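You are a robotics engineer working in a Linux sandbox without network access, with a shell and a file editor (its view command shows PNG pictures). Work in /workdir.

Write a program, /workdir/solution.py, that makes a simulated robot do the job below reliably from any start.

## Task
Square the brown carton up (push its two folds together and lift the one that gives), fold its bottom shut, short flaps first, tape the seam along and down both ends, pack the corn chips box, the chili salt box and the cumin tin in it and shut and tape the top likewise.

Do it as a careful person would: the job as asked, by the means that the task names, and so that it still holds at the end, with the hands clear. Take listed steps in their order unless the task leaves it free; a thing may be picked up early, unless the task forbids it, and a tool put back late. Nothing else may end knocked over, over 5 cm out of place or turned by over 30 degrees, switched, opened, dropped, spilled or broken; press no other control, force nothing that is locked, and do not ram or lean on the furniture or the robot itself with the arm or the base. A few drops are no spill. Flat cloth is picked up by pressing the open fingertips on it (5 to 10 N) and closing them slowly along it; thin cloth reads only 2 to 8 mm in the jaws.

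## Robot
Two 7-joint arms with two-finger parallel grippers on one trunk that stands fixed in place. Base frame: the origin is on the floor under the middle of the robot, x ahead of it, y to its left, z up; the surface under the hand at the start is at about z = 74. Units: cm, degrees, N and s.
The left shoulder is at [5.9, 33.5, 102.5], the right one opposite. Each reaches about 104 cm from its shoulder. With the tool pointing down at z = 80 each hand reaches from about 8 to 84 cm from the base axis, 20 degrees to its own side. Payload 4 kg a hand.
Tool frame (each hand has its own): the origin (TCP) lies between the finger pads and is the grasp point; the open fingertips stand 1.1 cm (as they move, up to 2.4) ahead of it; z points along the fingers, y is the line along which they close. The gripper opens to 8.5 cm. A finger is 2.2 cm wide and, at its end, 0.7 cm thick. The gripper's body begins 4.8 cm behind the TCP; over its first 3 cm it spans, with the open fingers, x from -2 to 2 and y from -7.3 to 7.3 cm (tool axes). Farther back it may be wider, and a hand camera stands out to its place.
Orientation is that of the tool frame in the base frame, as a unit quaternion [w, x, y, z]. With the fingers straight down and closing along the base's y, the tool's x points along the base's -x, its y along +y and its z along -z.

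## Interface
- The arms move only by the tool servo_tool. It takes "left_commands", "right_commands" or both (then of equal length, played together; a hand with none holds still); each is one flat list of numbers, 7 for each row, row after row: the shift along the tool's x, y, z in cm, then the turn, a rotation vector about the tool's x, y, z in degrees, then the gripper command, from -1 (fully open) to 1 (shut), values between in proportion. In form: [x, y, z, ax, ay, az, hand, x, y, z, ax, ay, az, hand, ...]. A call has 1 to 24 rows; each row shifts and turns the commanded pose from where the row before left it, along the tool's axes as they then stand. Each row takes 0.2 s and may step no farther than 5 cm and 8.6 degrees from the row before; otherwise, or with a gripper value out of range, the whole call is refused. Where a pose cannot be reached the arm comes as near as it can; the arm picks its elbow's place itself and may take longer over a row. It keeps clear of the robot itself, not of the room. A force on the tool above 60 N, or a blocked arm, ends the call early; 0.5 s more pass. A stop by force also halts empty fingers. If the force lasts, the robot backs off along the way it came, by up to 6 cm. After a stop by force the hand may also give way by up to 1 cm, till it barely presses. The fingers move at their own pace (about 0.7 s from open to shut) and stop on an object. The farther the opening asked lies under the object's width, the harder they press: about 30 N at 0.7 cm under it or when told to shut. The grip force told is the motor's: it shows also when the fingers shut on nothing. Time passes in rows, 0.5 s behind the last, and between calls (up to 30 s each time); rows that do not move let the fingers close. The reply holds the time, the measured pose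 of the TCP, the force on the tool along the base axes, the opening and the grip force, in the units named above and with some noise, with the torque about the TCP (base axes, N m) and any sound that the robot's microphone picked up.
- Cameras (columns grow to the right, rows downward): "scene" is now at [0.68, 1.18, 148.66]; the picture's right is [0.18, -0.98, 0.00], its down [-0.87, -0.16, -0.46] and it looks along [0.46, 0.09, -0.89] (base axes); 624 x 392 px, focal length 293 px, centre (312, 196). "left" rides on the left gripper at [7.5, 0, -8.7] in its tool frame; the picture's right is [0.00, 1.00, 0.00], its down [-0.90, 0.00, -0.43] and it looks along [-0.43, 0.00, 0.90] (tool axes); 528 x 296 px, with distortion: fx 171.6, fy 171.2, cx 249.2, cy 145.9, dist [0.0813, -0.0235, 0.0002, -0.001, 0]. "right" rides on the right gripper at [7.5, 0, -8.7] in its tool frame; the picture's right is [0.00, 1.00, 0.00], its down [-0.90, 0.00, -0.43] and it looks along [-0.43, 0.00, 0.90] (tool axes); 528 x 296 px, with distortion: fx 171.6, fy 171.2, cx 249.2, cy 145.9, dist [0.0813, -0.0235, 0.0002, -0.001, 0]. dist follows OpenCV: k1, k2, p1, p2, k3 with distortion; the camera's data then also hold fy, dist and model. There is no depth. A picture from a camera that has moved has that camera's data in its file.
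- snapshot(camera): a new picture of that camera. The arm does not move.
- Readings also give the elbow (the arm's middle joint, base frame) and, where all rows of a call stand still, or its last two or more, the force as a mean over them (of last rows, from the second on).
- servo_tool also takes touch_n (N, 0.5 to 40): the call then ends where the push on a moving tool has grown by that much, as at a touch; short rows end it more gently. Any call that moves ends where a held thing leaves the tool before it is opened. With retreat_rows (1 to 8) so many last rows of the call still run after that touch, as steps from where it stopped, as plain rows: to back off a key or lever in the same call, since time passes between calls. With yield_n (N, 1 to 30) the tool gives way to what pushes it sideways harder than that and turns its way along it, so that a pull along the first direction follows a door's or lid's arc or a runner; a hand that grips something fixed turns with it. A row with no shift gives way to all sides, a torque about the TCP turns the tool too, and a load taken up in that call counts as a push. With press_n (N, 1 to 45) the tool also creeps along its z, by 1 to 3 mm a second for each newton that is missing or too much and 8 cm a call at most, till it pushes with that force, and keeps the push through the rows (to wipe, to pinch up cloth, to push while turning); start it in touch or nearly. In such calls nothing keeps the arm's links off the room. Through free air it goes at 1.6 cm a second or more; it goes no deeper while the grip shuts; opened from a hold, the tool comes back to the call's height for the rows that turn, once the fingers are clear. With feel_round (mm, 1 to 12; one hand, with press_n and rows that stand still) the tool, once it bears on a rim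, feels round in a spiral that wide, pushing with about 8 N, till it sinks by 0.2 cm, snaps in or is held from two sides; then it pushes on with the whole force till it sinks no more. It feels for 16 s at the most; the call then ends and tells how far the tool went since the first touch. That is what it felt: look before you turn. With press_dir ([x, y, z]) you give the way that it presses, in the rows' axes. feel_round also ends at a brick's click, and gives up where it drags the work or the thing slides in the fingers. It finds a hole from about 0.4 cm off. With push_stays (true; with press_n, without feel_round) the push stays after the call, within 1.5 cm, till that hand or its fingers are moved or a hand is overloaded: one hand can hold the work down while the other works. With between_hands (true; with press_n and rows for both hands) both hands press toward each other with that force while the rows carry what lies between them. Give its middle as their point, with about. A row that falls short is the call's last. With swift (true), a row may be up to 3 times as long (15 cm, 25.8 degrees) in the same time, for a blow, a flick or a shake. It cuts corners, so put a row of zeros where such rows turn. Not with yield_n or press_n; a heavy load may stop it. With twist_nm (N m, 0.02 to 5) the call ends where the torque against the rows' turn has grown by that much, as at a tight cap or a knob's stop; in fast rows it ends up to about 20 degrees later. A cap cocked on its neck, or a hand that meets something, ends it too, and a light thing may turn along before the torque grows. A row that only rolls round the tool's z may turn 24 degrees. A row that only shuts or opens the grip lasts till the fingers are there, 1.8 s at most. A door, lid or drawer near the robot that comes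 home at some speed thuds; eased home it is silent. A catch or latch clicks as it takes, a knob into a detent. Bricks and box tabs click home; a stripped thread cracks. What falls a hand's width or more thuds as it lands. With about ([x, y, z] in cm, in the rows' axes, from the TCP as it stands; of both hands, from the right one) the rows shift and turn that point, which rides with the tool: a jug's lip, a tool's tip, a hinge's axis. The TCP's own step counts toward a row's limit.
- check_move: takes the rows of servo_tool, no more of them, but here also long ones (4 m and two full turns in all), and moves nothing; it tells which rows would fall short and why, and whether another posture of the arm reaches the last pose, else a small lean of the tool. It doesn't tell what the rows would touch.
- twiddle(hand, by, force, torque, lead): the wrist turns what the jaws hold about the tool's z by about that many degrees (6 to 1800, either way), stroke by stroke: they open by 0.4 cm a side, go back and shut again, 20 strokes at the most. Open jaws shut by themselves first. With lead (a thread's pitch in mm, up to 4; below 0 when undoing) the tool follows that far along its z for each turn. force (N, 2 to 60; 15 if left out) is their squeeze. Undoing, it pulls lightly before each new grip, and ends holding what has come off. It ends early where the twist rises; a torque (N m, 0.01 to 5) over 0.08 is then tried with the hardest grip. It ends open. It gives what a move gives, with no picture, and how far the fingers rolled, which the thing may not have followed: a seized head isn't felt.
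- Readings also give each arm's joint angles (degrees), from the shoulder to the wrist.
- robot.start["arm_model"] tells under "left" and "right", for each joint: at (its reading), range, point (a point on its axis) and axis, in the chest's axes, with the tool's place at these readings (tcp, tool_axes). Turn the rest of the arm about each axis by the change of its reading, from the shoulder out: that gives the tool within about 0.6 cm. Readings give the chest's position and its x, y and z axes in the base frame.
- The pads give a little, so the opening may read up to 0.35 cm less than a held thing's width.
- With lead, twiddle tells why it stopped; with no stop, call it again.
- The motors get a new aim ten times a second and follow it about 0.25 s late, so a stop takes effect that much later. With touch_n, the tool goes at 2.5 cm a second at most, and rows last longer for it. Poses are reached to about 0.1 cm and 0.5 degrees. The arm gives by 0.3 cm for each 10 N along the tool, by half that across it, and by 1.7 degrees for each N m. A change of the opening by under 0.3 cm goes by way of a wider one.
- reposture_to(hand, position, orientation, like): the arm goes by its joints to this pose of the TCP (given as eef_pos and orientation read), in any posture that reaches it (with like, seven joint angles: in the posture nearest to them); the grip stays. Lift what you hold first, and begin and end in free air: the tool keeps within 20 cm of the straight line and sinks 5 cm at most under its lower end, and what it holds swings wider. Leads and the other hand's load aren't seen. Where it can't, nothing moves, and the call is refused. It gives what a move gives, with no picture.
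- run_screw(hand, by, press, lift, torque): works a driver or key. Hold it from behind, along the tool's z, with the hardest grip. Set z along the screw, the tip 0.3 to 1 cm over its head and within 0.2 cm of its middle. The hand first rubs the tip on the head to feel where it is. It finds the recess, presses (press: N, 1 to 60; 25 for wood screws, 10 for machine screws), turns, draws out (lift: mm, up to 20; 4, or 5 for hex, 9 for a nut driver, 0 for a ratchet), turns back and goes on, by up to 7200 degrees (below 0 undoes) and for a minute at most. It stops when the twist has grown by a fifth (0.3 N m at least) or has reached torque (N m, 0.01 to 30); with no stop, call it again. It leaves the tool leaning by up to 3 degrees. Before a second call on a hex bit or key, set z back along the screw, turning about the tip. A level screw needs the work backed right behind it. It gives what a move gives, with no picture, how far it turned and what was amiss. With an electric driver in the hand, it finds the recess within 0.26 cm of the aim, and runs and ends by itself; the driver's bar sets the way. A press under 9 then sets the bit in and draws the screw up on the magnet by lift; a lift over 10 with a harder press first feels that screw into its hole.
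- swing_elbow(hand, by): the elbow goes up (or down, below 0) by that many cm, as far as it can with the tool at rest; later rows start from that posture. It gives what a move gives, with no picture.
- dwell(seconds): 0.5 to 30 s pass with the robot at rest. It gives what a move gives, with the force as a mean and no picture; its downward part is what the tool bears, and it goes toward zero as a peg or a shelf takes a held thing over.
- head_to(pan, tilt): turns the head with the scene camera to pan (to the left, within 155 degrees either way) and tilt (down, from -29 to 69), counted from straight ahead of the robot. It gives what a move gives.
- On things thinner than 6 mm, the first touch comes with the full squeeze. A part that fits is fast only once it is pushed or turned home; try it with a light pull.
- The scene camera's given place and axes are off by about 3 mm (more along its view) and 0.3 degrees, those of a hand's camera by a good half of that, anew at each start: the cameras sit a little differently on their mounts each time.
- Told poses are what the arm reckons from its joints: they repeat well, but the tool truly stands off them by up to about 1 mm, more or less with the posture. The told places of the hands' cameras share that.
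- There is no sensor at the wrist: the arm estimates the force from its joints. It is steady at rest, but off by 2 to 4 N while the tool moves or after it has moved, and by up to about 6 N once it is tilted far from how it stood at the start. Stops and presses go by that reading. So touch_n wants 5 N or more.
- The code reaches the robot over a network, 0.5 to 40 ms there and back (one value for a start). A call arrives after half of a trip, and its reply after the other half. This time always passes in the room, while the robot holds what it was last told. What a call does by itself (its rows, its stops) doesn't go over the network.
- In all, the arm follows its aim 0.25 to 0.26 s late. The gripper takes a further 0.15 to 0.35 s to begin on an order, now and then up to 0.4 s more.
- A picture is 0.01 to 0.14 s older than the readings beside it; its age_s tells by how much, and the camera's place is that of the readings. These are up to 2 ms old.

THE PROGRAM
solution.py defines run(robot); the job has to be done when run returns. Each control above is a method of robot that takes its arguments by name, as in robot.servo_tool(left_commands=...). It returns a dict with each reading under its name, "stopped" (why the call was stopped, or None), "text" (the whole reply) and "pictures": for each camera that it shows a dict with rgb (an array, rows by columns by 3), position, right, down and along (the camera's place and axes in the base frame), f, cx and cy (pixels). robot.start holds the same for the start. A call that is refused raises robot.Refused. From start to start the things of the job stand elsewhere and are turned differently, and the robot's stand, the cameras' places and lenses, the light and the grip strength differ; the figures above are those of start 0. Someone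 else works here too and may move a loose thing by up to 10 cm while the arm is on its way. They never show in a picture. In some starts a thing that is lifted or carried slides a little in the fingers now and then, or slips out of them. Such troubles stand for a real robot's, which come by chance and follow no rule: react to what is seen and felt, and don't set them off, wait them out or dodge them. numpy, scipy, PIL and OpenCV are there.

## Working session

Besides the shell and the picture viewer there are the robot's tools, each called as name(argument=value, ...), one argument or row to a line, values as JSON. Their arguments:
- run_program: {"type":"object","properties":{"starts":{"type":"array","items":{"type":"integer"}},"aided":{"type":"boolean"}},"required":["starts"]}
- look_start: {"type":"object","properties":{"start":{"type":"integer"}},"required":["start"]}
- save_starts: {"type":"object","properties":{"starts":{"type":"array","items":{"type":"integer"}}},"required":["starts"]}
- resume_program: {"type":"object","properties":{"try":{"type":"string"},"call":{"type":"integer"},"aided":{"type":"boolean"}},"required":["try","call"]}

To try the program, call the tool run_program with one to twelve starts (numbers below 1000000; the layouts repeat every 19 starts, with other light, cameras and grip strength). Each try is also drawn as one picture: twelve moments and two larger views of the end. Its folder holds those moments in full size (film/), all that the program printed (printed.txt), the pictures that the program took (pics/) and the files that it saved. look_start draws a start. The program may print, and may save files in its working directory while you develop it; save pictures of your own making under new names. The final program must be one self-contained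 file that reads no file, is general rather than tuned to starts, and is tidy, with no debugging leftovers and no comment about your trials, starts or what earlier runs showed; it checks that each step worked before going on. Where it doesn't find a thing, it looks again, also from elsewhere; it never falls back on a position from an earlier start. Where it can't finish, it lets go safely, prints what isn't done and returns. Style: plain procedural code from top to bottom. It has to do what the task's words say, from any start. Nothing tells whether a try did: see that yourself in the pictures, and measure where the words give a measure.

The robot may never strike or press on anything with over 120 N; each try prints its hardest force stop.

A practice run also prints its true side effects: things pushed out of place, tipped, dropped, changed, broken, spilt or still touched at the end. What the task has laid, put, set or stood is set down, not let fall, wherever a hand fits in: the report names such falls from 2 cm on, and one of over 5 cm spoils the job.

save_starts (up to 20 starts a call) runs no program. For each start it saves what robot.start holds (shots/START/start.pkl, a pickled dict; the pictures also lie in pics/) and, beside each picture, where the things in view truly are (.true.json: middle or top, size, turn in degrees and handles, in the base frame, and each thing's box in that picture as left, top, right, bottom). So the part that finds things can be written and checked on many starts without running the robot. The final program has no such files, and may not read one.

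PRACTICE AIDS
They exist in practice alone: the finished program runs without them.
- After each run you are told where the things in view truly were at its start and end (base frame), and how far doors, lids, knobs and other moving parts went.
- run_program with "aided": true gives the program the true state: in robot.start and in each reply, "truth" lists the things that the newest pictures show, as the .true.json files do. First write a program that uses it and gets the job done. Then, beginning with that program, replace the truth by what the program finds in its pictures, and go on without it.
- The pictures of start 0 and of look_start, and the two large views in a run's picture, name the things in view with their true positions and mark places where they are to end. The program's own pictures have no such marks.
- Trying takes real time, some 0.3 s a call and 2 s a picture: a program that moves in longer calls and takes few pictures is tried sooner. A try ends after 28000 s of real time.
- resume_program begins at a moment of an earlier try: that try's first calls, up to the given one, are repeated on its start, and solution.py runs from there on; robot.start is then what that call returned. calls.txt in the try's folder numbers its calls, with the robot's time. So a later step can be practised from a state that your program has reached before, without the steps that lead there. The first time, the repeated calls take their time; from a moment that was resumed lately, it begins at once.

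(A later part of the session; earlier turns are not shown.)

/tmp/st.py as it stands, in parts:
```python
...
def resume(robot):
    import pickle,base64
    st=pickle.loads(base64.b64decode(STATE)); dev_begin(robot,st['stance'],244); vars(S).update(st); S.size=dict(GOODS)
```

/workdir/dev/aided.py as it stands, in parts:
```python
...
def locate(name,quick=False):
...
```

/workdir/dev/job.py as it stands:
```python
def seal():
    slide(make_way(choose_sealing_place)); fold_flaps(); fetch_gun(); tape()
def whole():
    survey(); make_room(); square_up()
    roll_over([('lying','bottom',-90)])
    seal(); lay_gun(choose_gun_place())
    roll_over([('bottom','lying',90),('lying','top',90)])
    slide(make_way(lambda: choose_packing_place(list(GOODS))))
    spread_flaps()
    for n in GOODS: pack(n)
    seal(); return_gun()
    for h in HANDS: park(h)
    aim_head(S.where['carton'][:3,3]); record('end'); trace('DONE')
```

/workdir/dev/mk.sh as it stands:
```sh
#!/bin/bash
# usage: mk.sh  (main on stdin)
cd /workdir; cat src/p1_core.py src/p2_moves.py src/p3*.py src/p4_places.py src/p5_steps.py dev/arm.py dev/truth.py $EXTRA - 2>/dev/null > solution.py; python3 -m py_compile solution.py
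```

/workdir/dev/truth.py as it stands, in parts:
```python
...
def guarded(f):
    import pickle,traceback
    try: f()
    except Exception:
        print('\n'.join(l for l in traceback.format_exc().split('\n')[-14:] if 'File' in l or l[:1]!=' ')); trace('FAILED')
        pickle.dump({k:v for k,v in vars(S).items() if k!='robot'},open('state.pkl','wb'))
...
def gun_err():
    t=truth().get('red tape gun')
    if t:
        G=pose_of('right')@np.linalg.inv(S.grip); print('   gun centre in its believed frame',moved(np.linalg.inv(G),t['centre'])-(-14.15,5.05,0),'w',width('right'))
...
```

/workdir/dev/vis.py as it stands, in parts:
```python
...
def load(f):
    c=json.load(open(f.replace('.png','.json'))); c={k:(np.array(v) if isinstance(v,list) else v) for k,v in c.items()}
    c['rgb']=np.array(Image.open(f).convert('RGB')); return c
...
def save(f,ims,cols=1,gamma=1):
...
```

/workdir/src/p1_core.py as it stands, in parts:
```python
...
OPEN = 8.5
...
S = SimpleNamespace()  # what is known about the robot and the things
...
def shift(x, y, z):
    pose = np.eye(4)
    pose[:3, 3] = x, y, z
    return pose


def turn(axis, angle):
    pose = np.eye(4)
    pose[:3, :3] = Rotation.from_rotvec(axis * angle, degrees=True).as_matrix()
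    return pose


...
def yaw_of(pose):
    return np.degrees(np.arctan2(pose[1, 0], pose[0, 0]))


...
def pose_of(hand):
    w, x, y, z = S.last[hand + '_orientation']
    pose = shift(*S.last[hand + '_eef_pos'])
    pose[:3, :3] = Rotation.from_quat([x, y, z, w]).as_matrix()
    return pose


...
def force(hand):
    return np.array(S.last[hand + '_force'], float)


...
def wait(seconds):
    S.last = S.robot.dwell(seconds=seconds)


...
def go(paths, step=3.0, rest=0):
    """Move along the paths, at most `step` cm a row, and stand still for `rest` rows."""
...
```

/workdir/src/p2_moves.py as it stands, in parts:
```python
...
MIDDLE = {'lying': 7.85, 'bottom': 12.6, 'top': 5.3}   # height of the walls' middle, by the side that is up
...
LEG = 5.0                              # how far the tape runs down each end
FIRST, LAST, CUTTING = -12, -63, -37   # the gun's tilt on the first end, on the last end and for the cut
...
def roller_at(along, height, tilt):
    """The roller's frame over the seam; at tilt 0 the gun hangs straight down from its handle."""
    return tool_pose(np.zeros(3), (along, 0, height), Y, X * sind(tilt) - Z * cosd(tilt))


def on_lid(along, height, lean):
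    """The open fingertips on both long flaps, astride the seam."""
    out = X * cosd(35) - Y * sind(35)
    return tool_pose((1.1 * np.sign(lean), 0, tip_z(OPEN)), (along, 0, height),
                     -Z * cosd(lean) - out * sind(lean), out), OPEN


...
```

View /workdir/view/a.png

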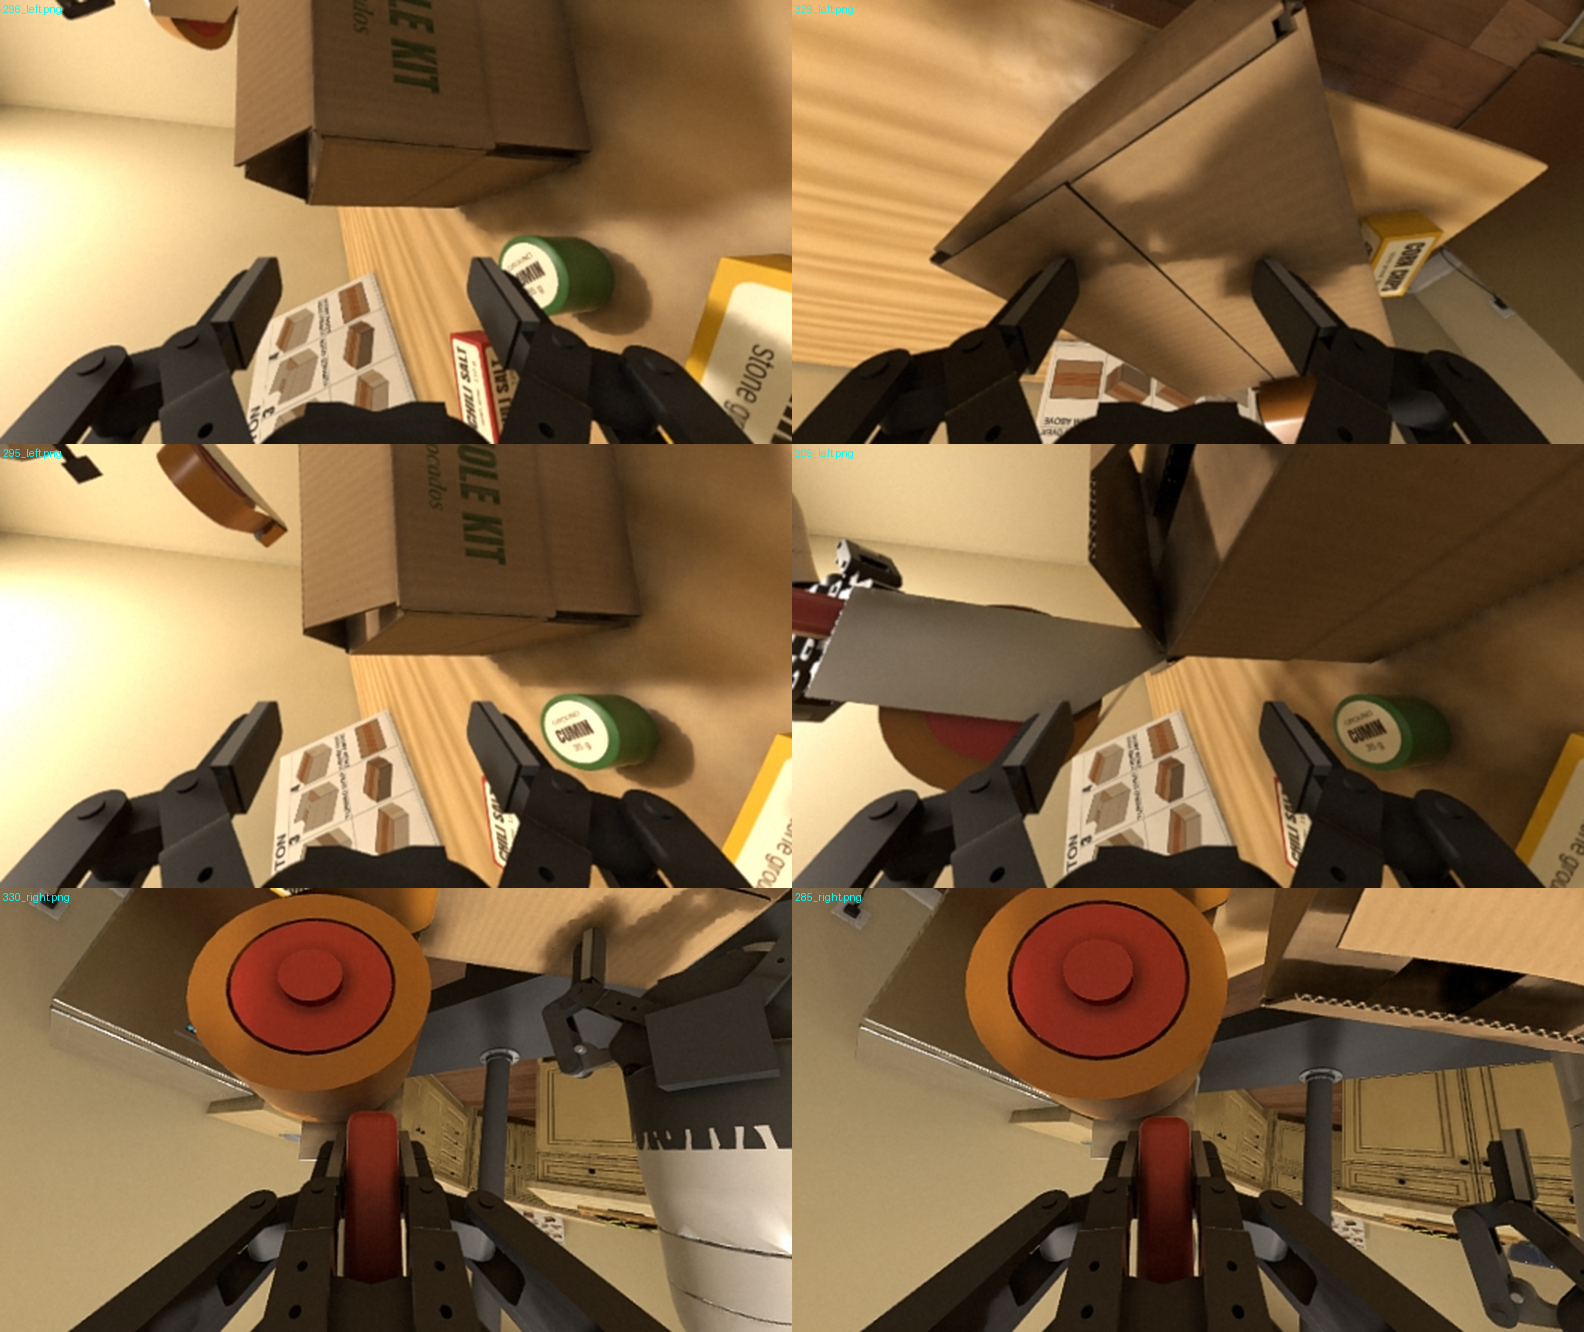

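```bash
cd /workdir; EXTRA="dev/aided.py dev/job.py /tmp/st.py" dev/mk.sh <<'E'
def trace(tag):
    h=' '.join(x[7:] for x in S.heard); S.heard=[]
    if h or tag[0]!='r': print(tag,S.robot.n,h)
    return h
def exp():
    C0=S.where['carton']; print('frame',C0[:2,3],yaw_of(C0)); locate('carton'); C=S.where['carton']; print('true',C[:2,3],yaw_of(C), np.linalg.inv(C)@C0[:,3])
    gun_err()
    lid=C@shift(0,0,MIDDLE[S.stance]+5.3)
    L=lambda h:(lid@on_lid(6,h,15)[0],OPEN)
    go({'left':[L(5.5),L(-1.7)]},.5)
    def touch(tag,M):
        gun=lambda a,h,t:(lid@shift(a,0,h)@M@roller_at(0,0,t)@S.grip,0.0)
        go({'right':[gun(-14.5,-LEG,FIRST)]},1,3); z=force('right')
        for a in np.arange(-13,-10,.3):
            go({'right':[gun(a,-LEG,FIRST)]},.3,3)
            f=(z-force('right'))@lid[:3,0]
            if f>7.5: break
        go({'right':[gun(a,-LEG+1.5,FIRST)]},.4,2)
        r=(np.linalg.inv(lid) @ pose_of('right') @ np.linalg.inv(S.grip))[:3,3]
        h=trace(f'{tag}: a {a:.1f} f {f:.1f} roller {np.round(r,2).tolist()} torque {S.last["right_torque"]}')
        if not h: go({'right':[gun(-14.5,-LEG,FIRST)]},1,2)
        return h
    for tag,M in [('nominal',np.eye(4)),('y+',shift(0,.85,0)),('y-',shift(0,-.85,0)),('yaw+',turn(Z,3)),('yaw-',turn(Z,-3)),('roll+',turn(X,3)),('roll-',turn(X,-3))]:
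        if touch(tag,M): return
    wait(30); wait(20)
    if touch('waited',np.eye(4)): return
def run(robot):
    resume(robot); guarded(exp)
E
```

```text
(no output)
```

resume_program(
  try="051_start20",
  call=244,
  aided=true,
)

```text
start 20: the program ran to its end; ended at 490 s after 40 calls; force stops 0; side effects: carton back bottom is still touched; carton front bottom is still touched; tape gun is still touched; picture: runs/059_start20/film.png
truly, at the start (base frame, cm): brown carton middle [44.2, -17.1, 74.2], turned -86.0 degrees; corn chips box middle [45.7, 9.2, 76.0], turned 28.0 degrees; brown carton inside top [39.8, -17.4, 81.8], turned -86.0 degrees; chili salt box middle [61.3, 1.7, 75.8], turned -126.0 degrees; cumin tin middle [48.7, -0.8, 75.9], turned 165.0 degrees; brown carton back wall middle [45.2, -32.0, 75.1], turned to 178.0 degrees (shut 90.0, open 0.0); brown carton back top flap middle [54.1, -31.5, 75.1], turned to 0.0 degrees (shut 90.0, open 0.0); brown carton back bottom flap middle [36.3, -32.6, 75.1], turned to 0.0 degrees (shut 90.0, open 0.0); brown carton left wall middle [44.0, -13.6, 74.8], turned to 2.0 degrees (shut 90.0, open 0.0); brown carton front top flap middle [53.1, -16.5, 74.2], turned to 0.0 degrees (shut 90.0, open 0.0); brown carton front bottom flap middle [35.4, -17.6, 74.2], turned to 0.0 degrees (shut 90.0, open 0.0); brown carton left top flap middle [52.5, -13.0, 74.8], turned to 0.0 degrees (shut 90.0, open 0.0); brown carton left bottom flap middle [35.5, -14.1, 74.8], turned to 0.0 degrees (shut 90.0, open 0.0); red tape gun middle [54.8, -52.2, 76.9], turned 25.0 degrees
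truly, at the end (base frame, cm): brown carton middle [35.1, -13.8, 86.7], turned -131.0 degrees; corn chips box middle [45.7, 9.2, 76.0], turned 28.0 degrees; brown carton inside top [40.9, -18.9, 91.2], turned -131.0 degrees; chili salt box middle [61.3, 1.7, 75.8], turned -126.0 degrees; cumin tin middle [48.7, -0.8, 75.9], turned 165.0 degrees; brown carton right bottom flap middle [36.1, -24.5, 91.1], turned to 94.1 degrees (shut 90.0, open 0.0); brown carton back bottom flap middle [43.8, -21.4, 91.8], turned to 90.4 degrees (shut 90.0, open 0.0); brown carton front bottom flap middle [37.9, -16.4, 91.8], turned to 90.4 degrees (shut 90.0, open 0.0); red tape gun middle [48.9, -7.9, 103.2], turned 27.0 degrees; brown carton right wall middle [33.7, -27.3, 86.6], turned to 90.0 degrees (shut 90.0, open 0.0); brown carton back wall middle [46.8, -23.8, 86.8], turned to 90.0 degrees (shut 90.0, open 0.0); brown carton left bottom flap middle [45.7, -13.3, 91.5], turned to 91.2 degrees (shut 90.0, open 0.0); brown carton right top flap middle [33.7, -27.2, 78.1], turned to 0.0 degrees (shut 90.0, open 0.0); brown carton left wall middle [48.2, -10.3, 86.9], turned to 90.0 degrees (shut 90.0, open 0.0); brown carton back top flap middle [46.8, -23.7, 77.9], turned to 2.2 degrees (shut 90.0, open 0.0); brown carton front top flap middle [35.1, -13.7, 77.8], turned to -1.2 degrees (shut 90.0, open 0.0)
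truly, parts that move: brown carton back wall turns from 90 (shut) to 0 (open) degrees: 178 at the start, 90 to 178 on the way, 90 at the end; brown carton back top flap turns from 90 (shut) to 0 (open) degrees: 0 at the start, 0 to 2.9 on the way, 2.2 at the end; brown carton back bottom flap turns from 90 (shut) to 0 (open) degrees: 0 at the start, 0 to 90.4 on the way, 90.4 at the end; brown carton left wall turns from 90 (shut) to 0 (open) degrees: 2 at the start, 2 to 90 on the way, 90 at the end; brown carton front top flap turns from 90 (shut) to 0 (open) degrees: 0 at the start, -1.5 to 0.6 on the way, -1.2 at the end; brown carton front bottom flap turns from 90 (shut) to 0 (open) degrees: 0 at the start, 0 to 90.4 on the way, 90.4 at the end; brown carton left top flap turns from 90 (shut) to 0 (open) degrees: 0 at the start, 0 to 0 on the way, 0 at the end; brown carton left bottom flap turns from 90 (shut) to 0 (open) degrees: 0 at the start, 0 to 91.2 on the way, 91.2 at the end
frame [ 40.8 -18.4] -129.0
true [ 40.8 -18.4] -129.0 [0. 0. 0. 1.]
   gun centre in its believed frame [-0.1 -0.1  0.4] w 2.2
nominal: a -10.6 f 7.7 roller [-11.49, 0.17, -3.49] torque [0.7, -0.65, 0.07] 260 
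y+: a -10.6 f 8.2 roller [-11.6, 1.0, -3.66] torque [0.69, -0.36, -0.11] 272 
y-: a -10.6 f 8.8 roller [-11.66, -0.71, -3.71] torque [0.62, -0.6, -0.09] 284 rip rip
```

```bash
cd /workdir; grep -H "gun centre" runs/051_*/printed.txt runs/050_*/printed.txt | cut -c1-120; cat > dev/looks.py <<'E'
import pickle,glob,os,sys,json
sys.path.insert(0,'dev')
from vis import *
def looks(run):
    R=pickle.load(open(f'runs/{run}/looks.pkl','rb'))
    fs=sorted((f for f in glob.glob(f'runs/{run}/pics/*.png') if '/000_' not in f),key=lambda f:int(os.path.basename(f).split('_')[0]))
    k=0
    for r in R:
        r['files']={}
        for c in r['pics']:
            assert fs[k].endswith(c+'.png'),(fs[k],c)
            r['files'][c]=fs[k]; k+=1
    return R
E
python3 - <<'E'
import sys; sys.path.insert(0,'dev')
from looks import *
for s in (20,21,25,28,29,30):
    R=looks(f'051_start{s}')
    print(s,[ (i,r['tag'].replace('locate ','L').replace('carton','c'),r['stance'][0]) for i,r in enumerate(R)] if s==30 else len(R))
E
```

```text
runs/051_start20/printed.txt:   gun centre in its believed frame [ 0.1 -0.1 -0.1] w 2.2
runs/051_start20/printed.txt:   gun centre in its believed frame [ 0.1 -0.1 -0.1] w 2.2
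runs/051_start21/printed.txt:   gun centre in its believed frame [ 0.1 -0.1 -0.1] w 2.21
runs/051_start25/printed.txt:   gun centre in its believed frame [ 0.1 -0.   0.1] w 2.2
runs/051_start25/printed.txt:   gun centre in its believed frame [-0.  -0.5  0.3] w 2.2
runs/051_start28/printed.txt:   gun centre in its believed frame [ 0.4 -0.1 -1.1] w 2.21
runs/051_start28/printed.txt:   gun centre in its believed frame [ 0.2 -0.1 -0.2] w 2.21
runs/051_start29/printed.txt:   gun centre in its believed frame [-0.1 -0.1  0.4] w 2.21
runs/051_start30/printed.txt:   gun centre in its believed frame [ 0.4 -0.  -1. ] w 2.2
runs/051_start30/printed.txt:   gun centre in its believed frame [ 0.3 -0.1 -0. ] w 2.2
runs/051_start30/printed.txt:   gun centre in its believed frame [ 0.2 -0.1 -0.1] w 2.2
20 38
21 18
25 48
28 25
29 25
30 [(0, 'survey', 'f'), (1, 'Ltape gun', 'f'), (2, 'grip', 'f'), (3, 'Ltape gun', 'f'), (4, 'Lc', 'f'), (5, 'Lc', 'f'), (6, 'Lc', 'f'), (7, 'Lc', 'l'), (8, 'Lc', 'l'), (9, 'Lc', 'l'), (10, 'Lc', 'l'), (11, 'Lc', 'b'), (12, 'Lc', 'b'), (13, 'Lc', 'b'), (14, 'Lc', 'b'), (15, 'bent', 'b'), (16, 'Lc', 'b'), (17, 'bent', 'b'), (18, 'Ltape gun', 'b'), (19, 'grip', 'b'), (20, 'Lc', 'b'), (21, 'taped', 'b'), (22, 'Ltape gun', 'b'), (23, 'Lc', 'b'), (24, 'Lc', 'b'), (25, 'Lc', 'b'), (26, 'Lc', 'l'), (27, 'Lc', 'l'), (28, 'Lc', 't'), (29, 'Lc', 't'), (30, 'Lc', 't'), (31, 'Lc', 't'), (32, 'bent', 't'), (33, 'Lcorn chips box', 't'), (34, 'set', 't'), (35, 'Lchili salt box', 't'), (36, 'set', 't'), (37, 'Lcumin tin', 't'), (38, 'set', 't'), (39, 'Lc', 't'), (40, 'Lc', 't'), (41, 'Lc', 't'), (42, 'bent', 't'), (43, 'Lc', 't'), (44, 'bent', 't'), (45, 'Ltape gun', 't'), (46, 'grip', 't'), (47, 'Lc', 't'), (48, 'taped', 't'), (49, 'Ltape gun', 't'), (50, 'end', 't')]
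```

```bash
cd /workdir; python3 - <<'E'
import sys; sys.path.insert(0,'dev')
from looks import *
ims=[]
for s in (20,21,25,28,29,30):
    R=looks(f'051_start{s}')
    c=load(R[0]['files']['scene']); ims.append(c['rgb']); print(s,c['f'],c['position'])
save('view/a.png',ims,3)
E
```

```text
20 262.4 [  1.31  -2.07 149.54]
21 257.2 [  1.31  -2.06 149.54]
25 260.4 [  1.3   -2.06 149.53]
28 300.2 [  1.3   -2.06 149.53]
29 267.5 [  1.3   -2.08 149.54]
30 320.1 [  1.31  -2.08 149.55]
```

View /workdir/view/a.png

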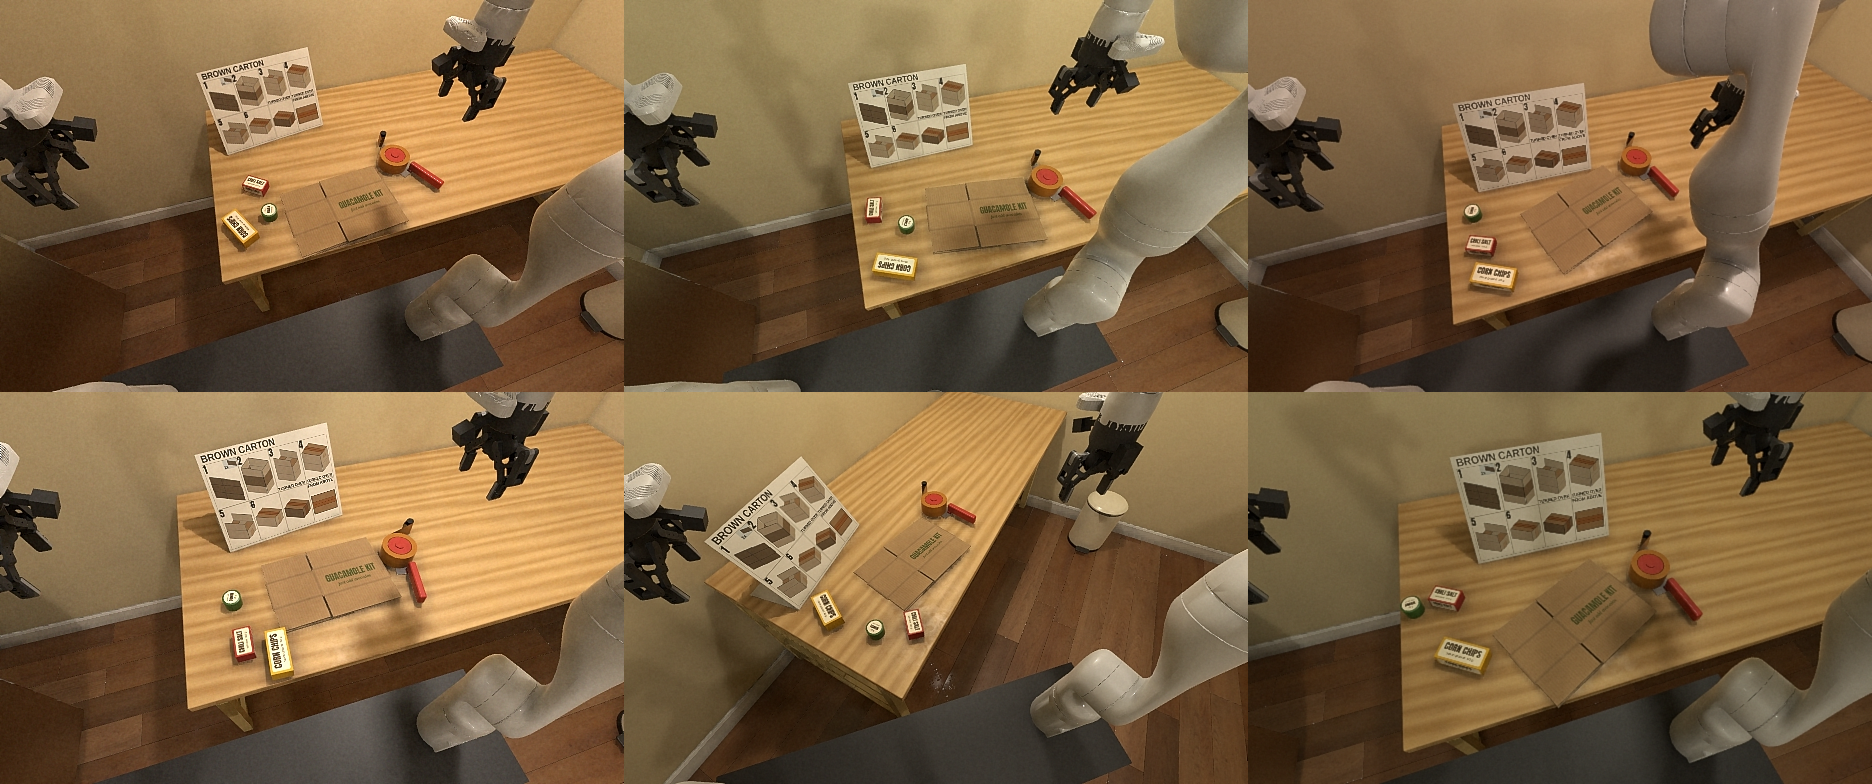

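```bash
cd /workdir; cat > dev/show.py <<'E'
import sys; sys.path.insert(0,'dev')
from looks import *
R=looks(sys.argv[1]); ims=[]
for i in map(int,sys.argv[2].split(',')):
    for c in ('scene','left','right'):
        im=load(R[i]['files'][c])['rgb'] if c in R[i]['files'] else np.zeros((296,528,3),np.uint8)
        if c=='scene': im=cv2.resize(im,(471,296),interpolation=cv2.INTER_AREA)
        im=im.copy(); cv2.putText(im,f"{i} {R[i]['tag']}",(3,12),0,.45,(0,255,255)); ims.append(im)
save('view/a.png',ims,3)
E
python3 dev/show.py 051_start30 1,4,6,7,9,11
```

```text
(no output)
```

View /workdir/view/a.png

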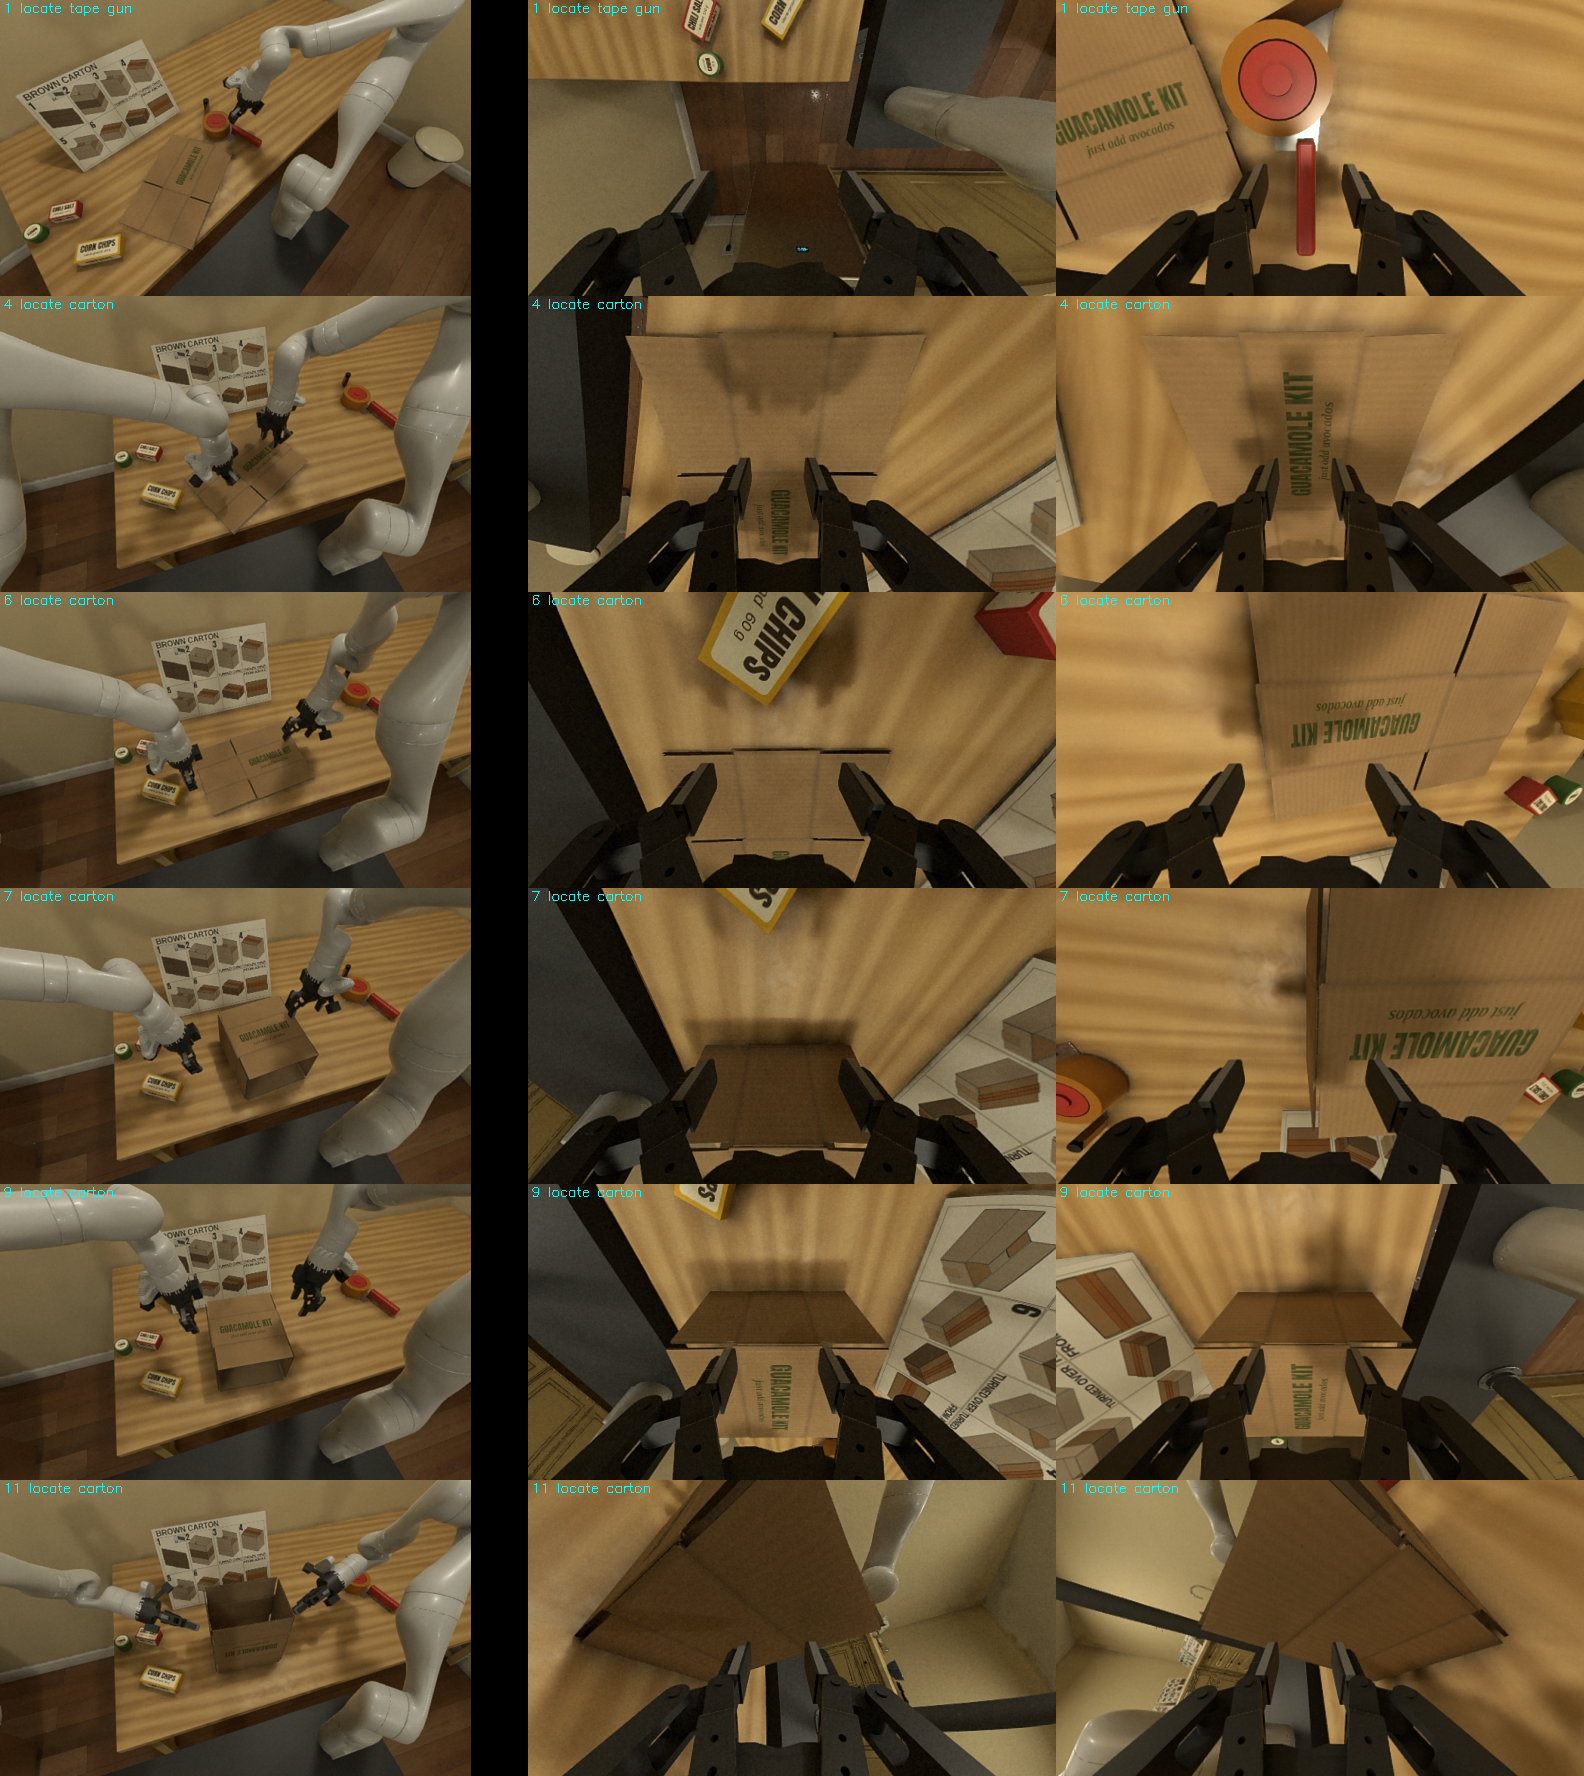

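```bash
cd /workdir; python3 dev/show.py 051_start30 14,16,17,20,21,26
```

```text
(no output)
```

View /workdir/view/a.png

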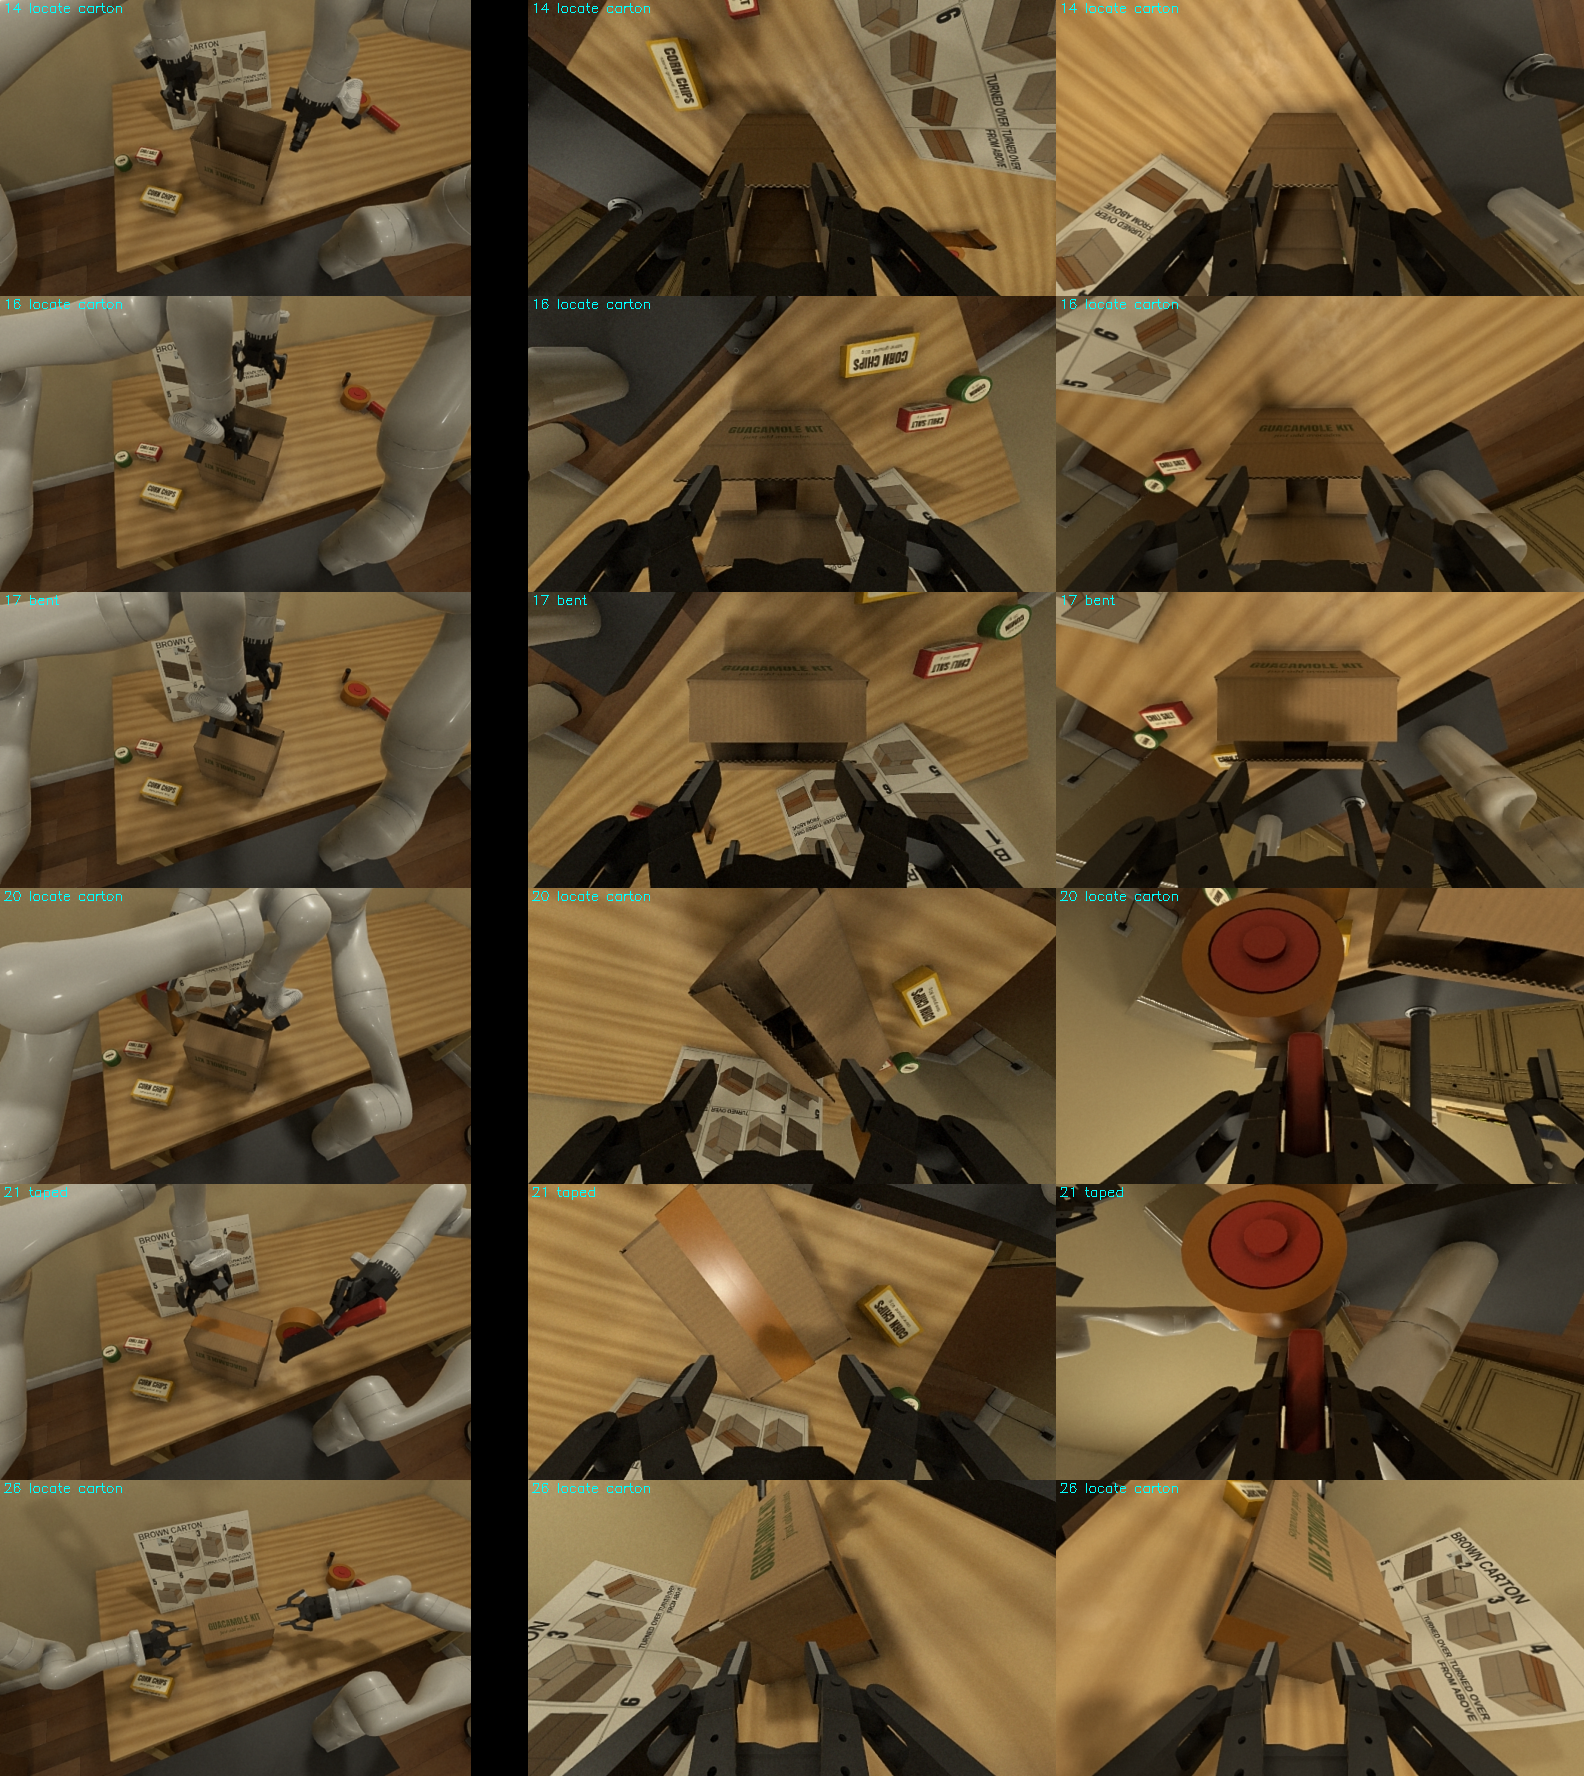

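```bash
cd /workdir; python3 - <<'E'
import sys; sys.path.insert(0,'dev')
from looks import *
ims=[]
for s,i,c in ((20,0,'scene'),(25,0,'scene'),(30,14,'scene'),(30,4,'left'),(30,17,'left'),(25,7,'right')):
    R=looks(f'051_start{s}')
    p=load(R[i]['files'][c]); im=p['rgb']; L=np.log(cv2.GaussianBlur(im.astype(np.float32),(0,0),.7)+6)
    a=L[...,0]-L[...,1]; b=L[...,1]-L[...,2]
    f=lambda v,lo,hi: cv2.applyColorMap(np.clip((v-lo)/(hi-lo)*255,0,255).astype(np.uint8),cv2.COLORMAP_TURBO)[...,::-1]
    ims+=[cv2.resize(x,(528,300),interpolation=cv2.INTER_AREA) for x in (im,f(a,0,.6),f(b,0,1.0))]
save('view/a.png',ims,3)
E
```

```text
(no output)
```

View /workdir/view/a.png

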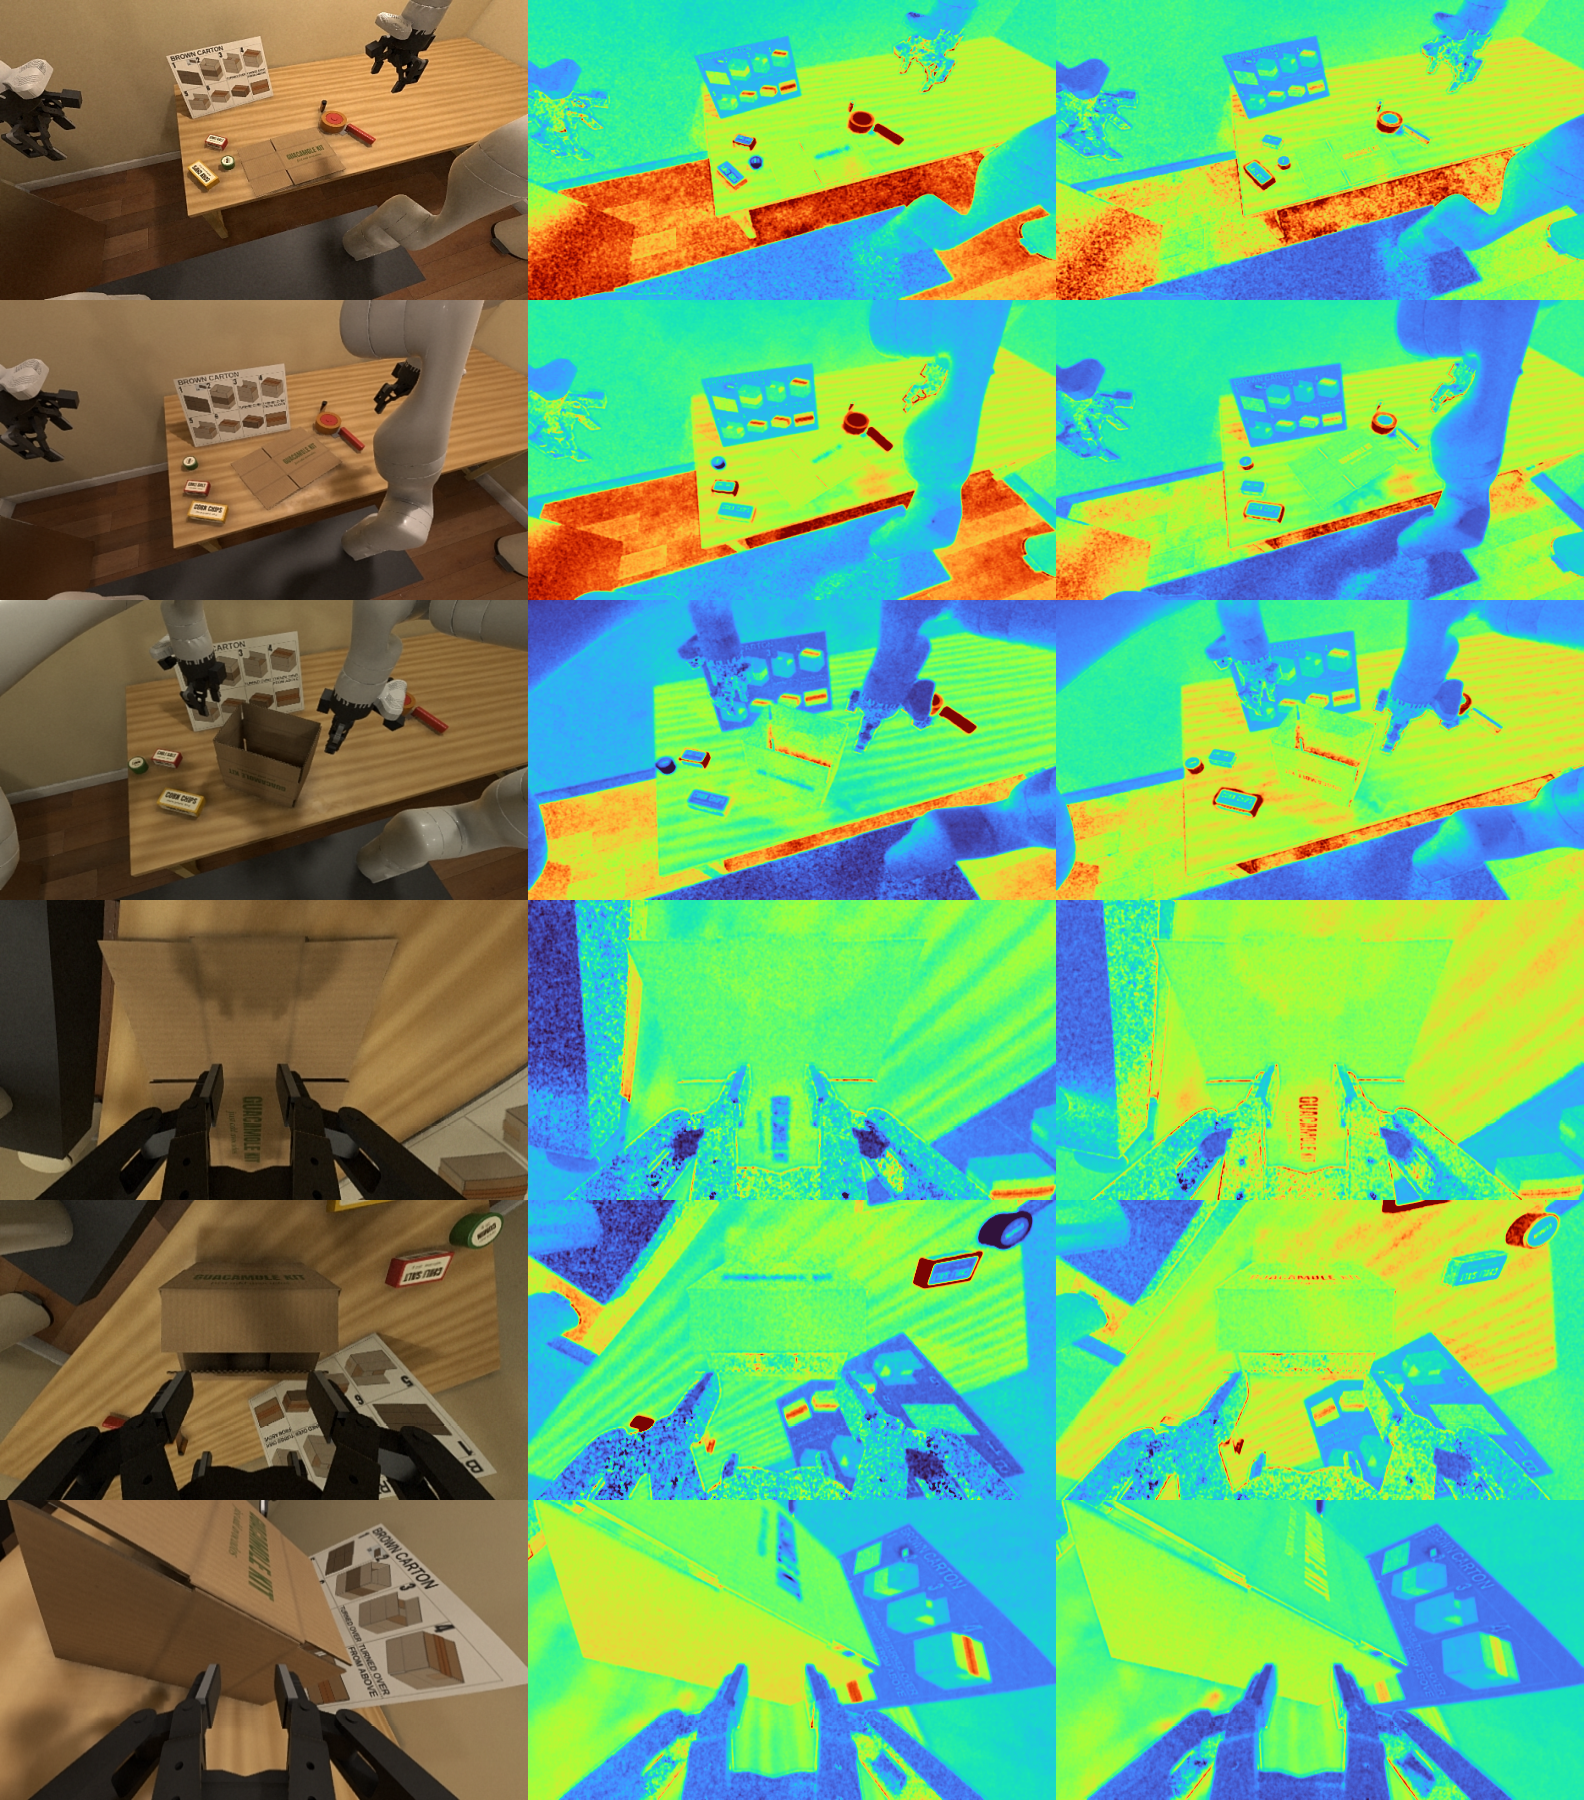

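```bash
cd /workdir; cat > /tmp/e.py <<'E'
import sys; sys.path.insert(0,'dev')
from looks import *
ims=[]
def edges(rgb):
    L=np.log(rgb.astype(np.float32)+25)
    C=np.dstack([L.mean(2),(L[...,1]-L[...,2])*1.5,(L[...,0]-L[...,1])*1.5])
    def grad(s):
        B=cv2.GaussianBlur(C,(0,0),s); return cv2.Scharr(B,-1,1,0)/32,cv2.Scharr(B,-1,0,1)/32
    (a,b),(c,d)=grad(.9),grad(3)
    gx,gy=a-.7*c,b-.7*d
    m=np.hypot(gx,gy); k=m.argmax(2)[...,None]
    gx,gy=(np.take_along_axis(g,k,2)[...,0] for g in (gx,gy)); m=m.max(2)
    noise=np.median(m)
    e=[cv2.Canny((gx*2e4).astype(np.int16),(gy*2e4).astype(np.int16),t*1e4,t*2e4,L2gradient=True) for t in (.016,.04)]
    print(noise)
    return np.dstack([e[0],e[1],e[1]])
for s,i,c in ((20,0,'scene'),(25,0,'scene'),(30,0,'scene'),(30,14,'scene'),(30,4,'left'),(30,17,'left'),(25,7,'right'),(28,4,'left'),(21,2,'right'),(29,4,'right')):
    R=looks(f'051_start{s}')
    p=load(R[i]['files'][c]); im=p['rgb']
    ims+=[x[:296,50:520] for x in (im,edges(im))]
save('view/a.png',ims,4)
E
python3 /tmp/e.py
```

```text
0.016693536
0.010975436
0.011753069
0.011950385
0.012792783
0.016791224
0.007893092
0.013914032
0.0070597967
0.010046656
```

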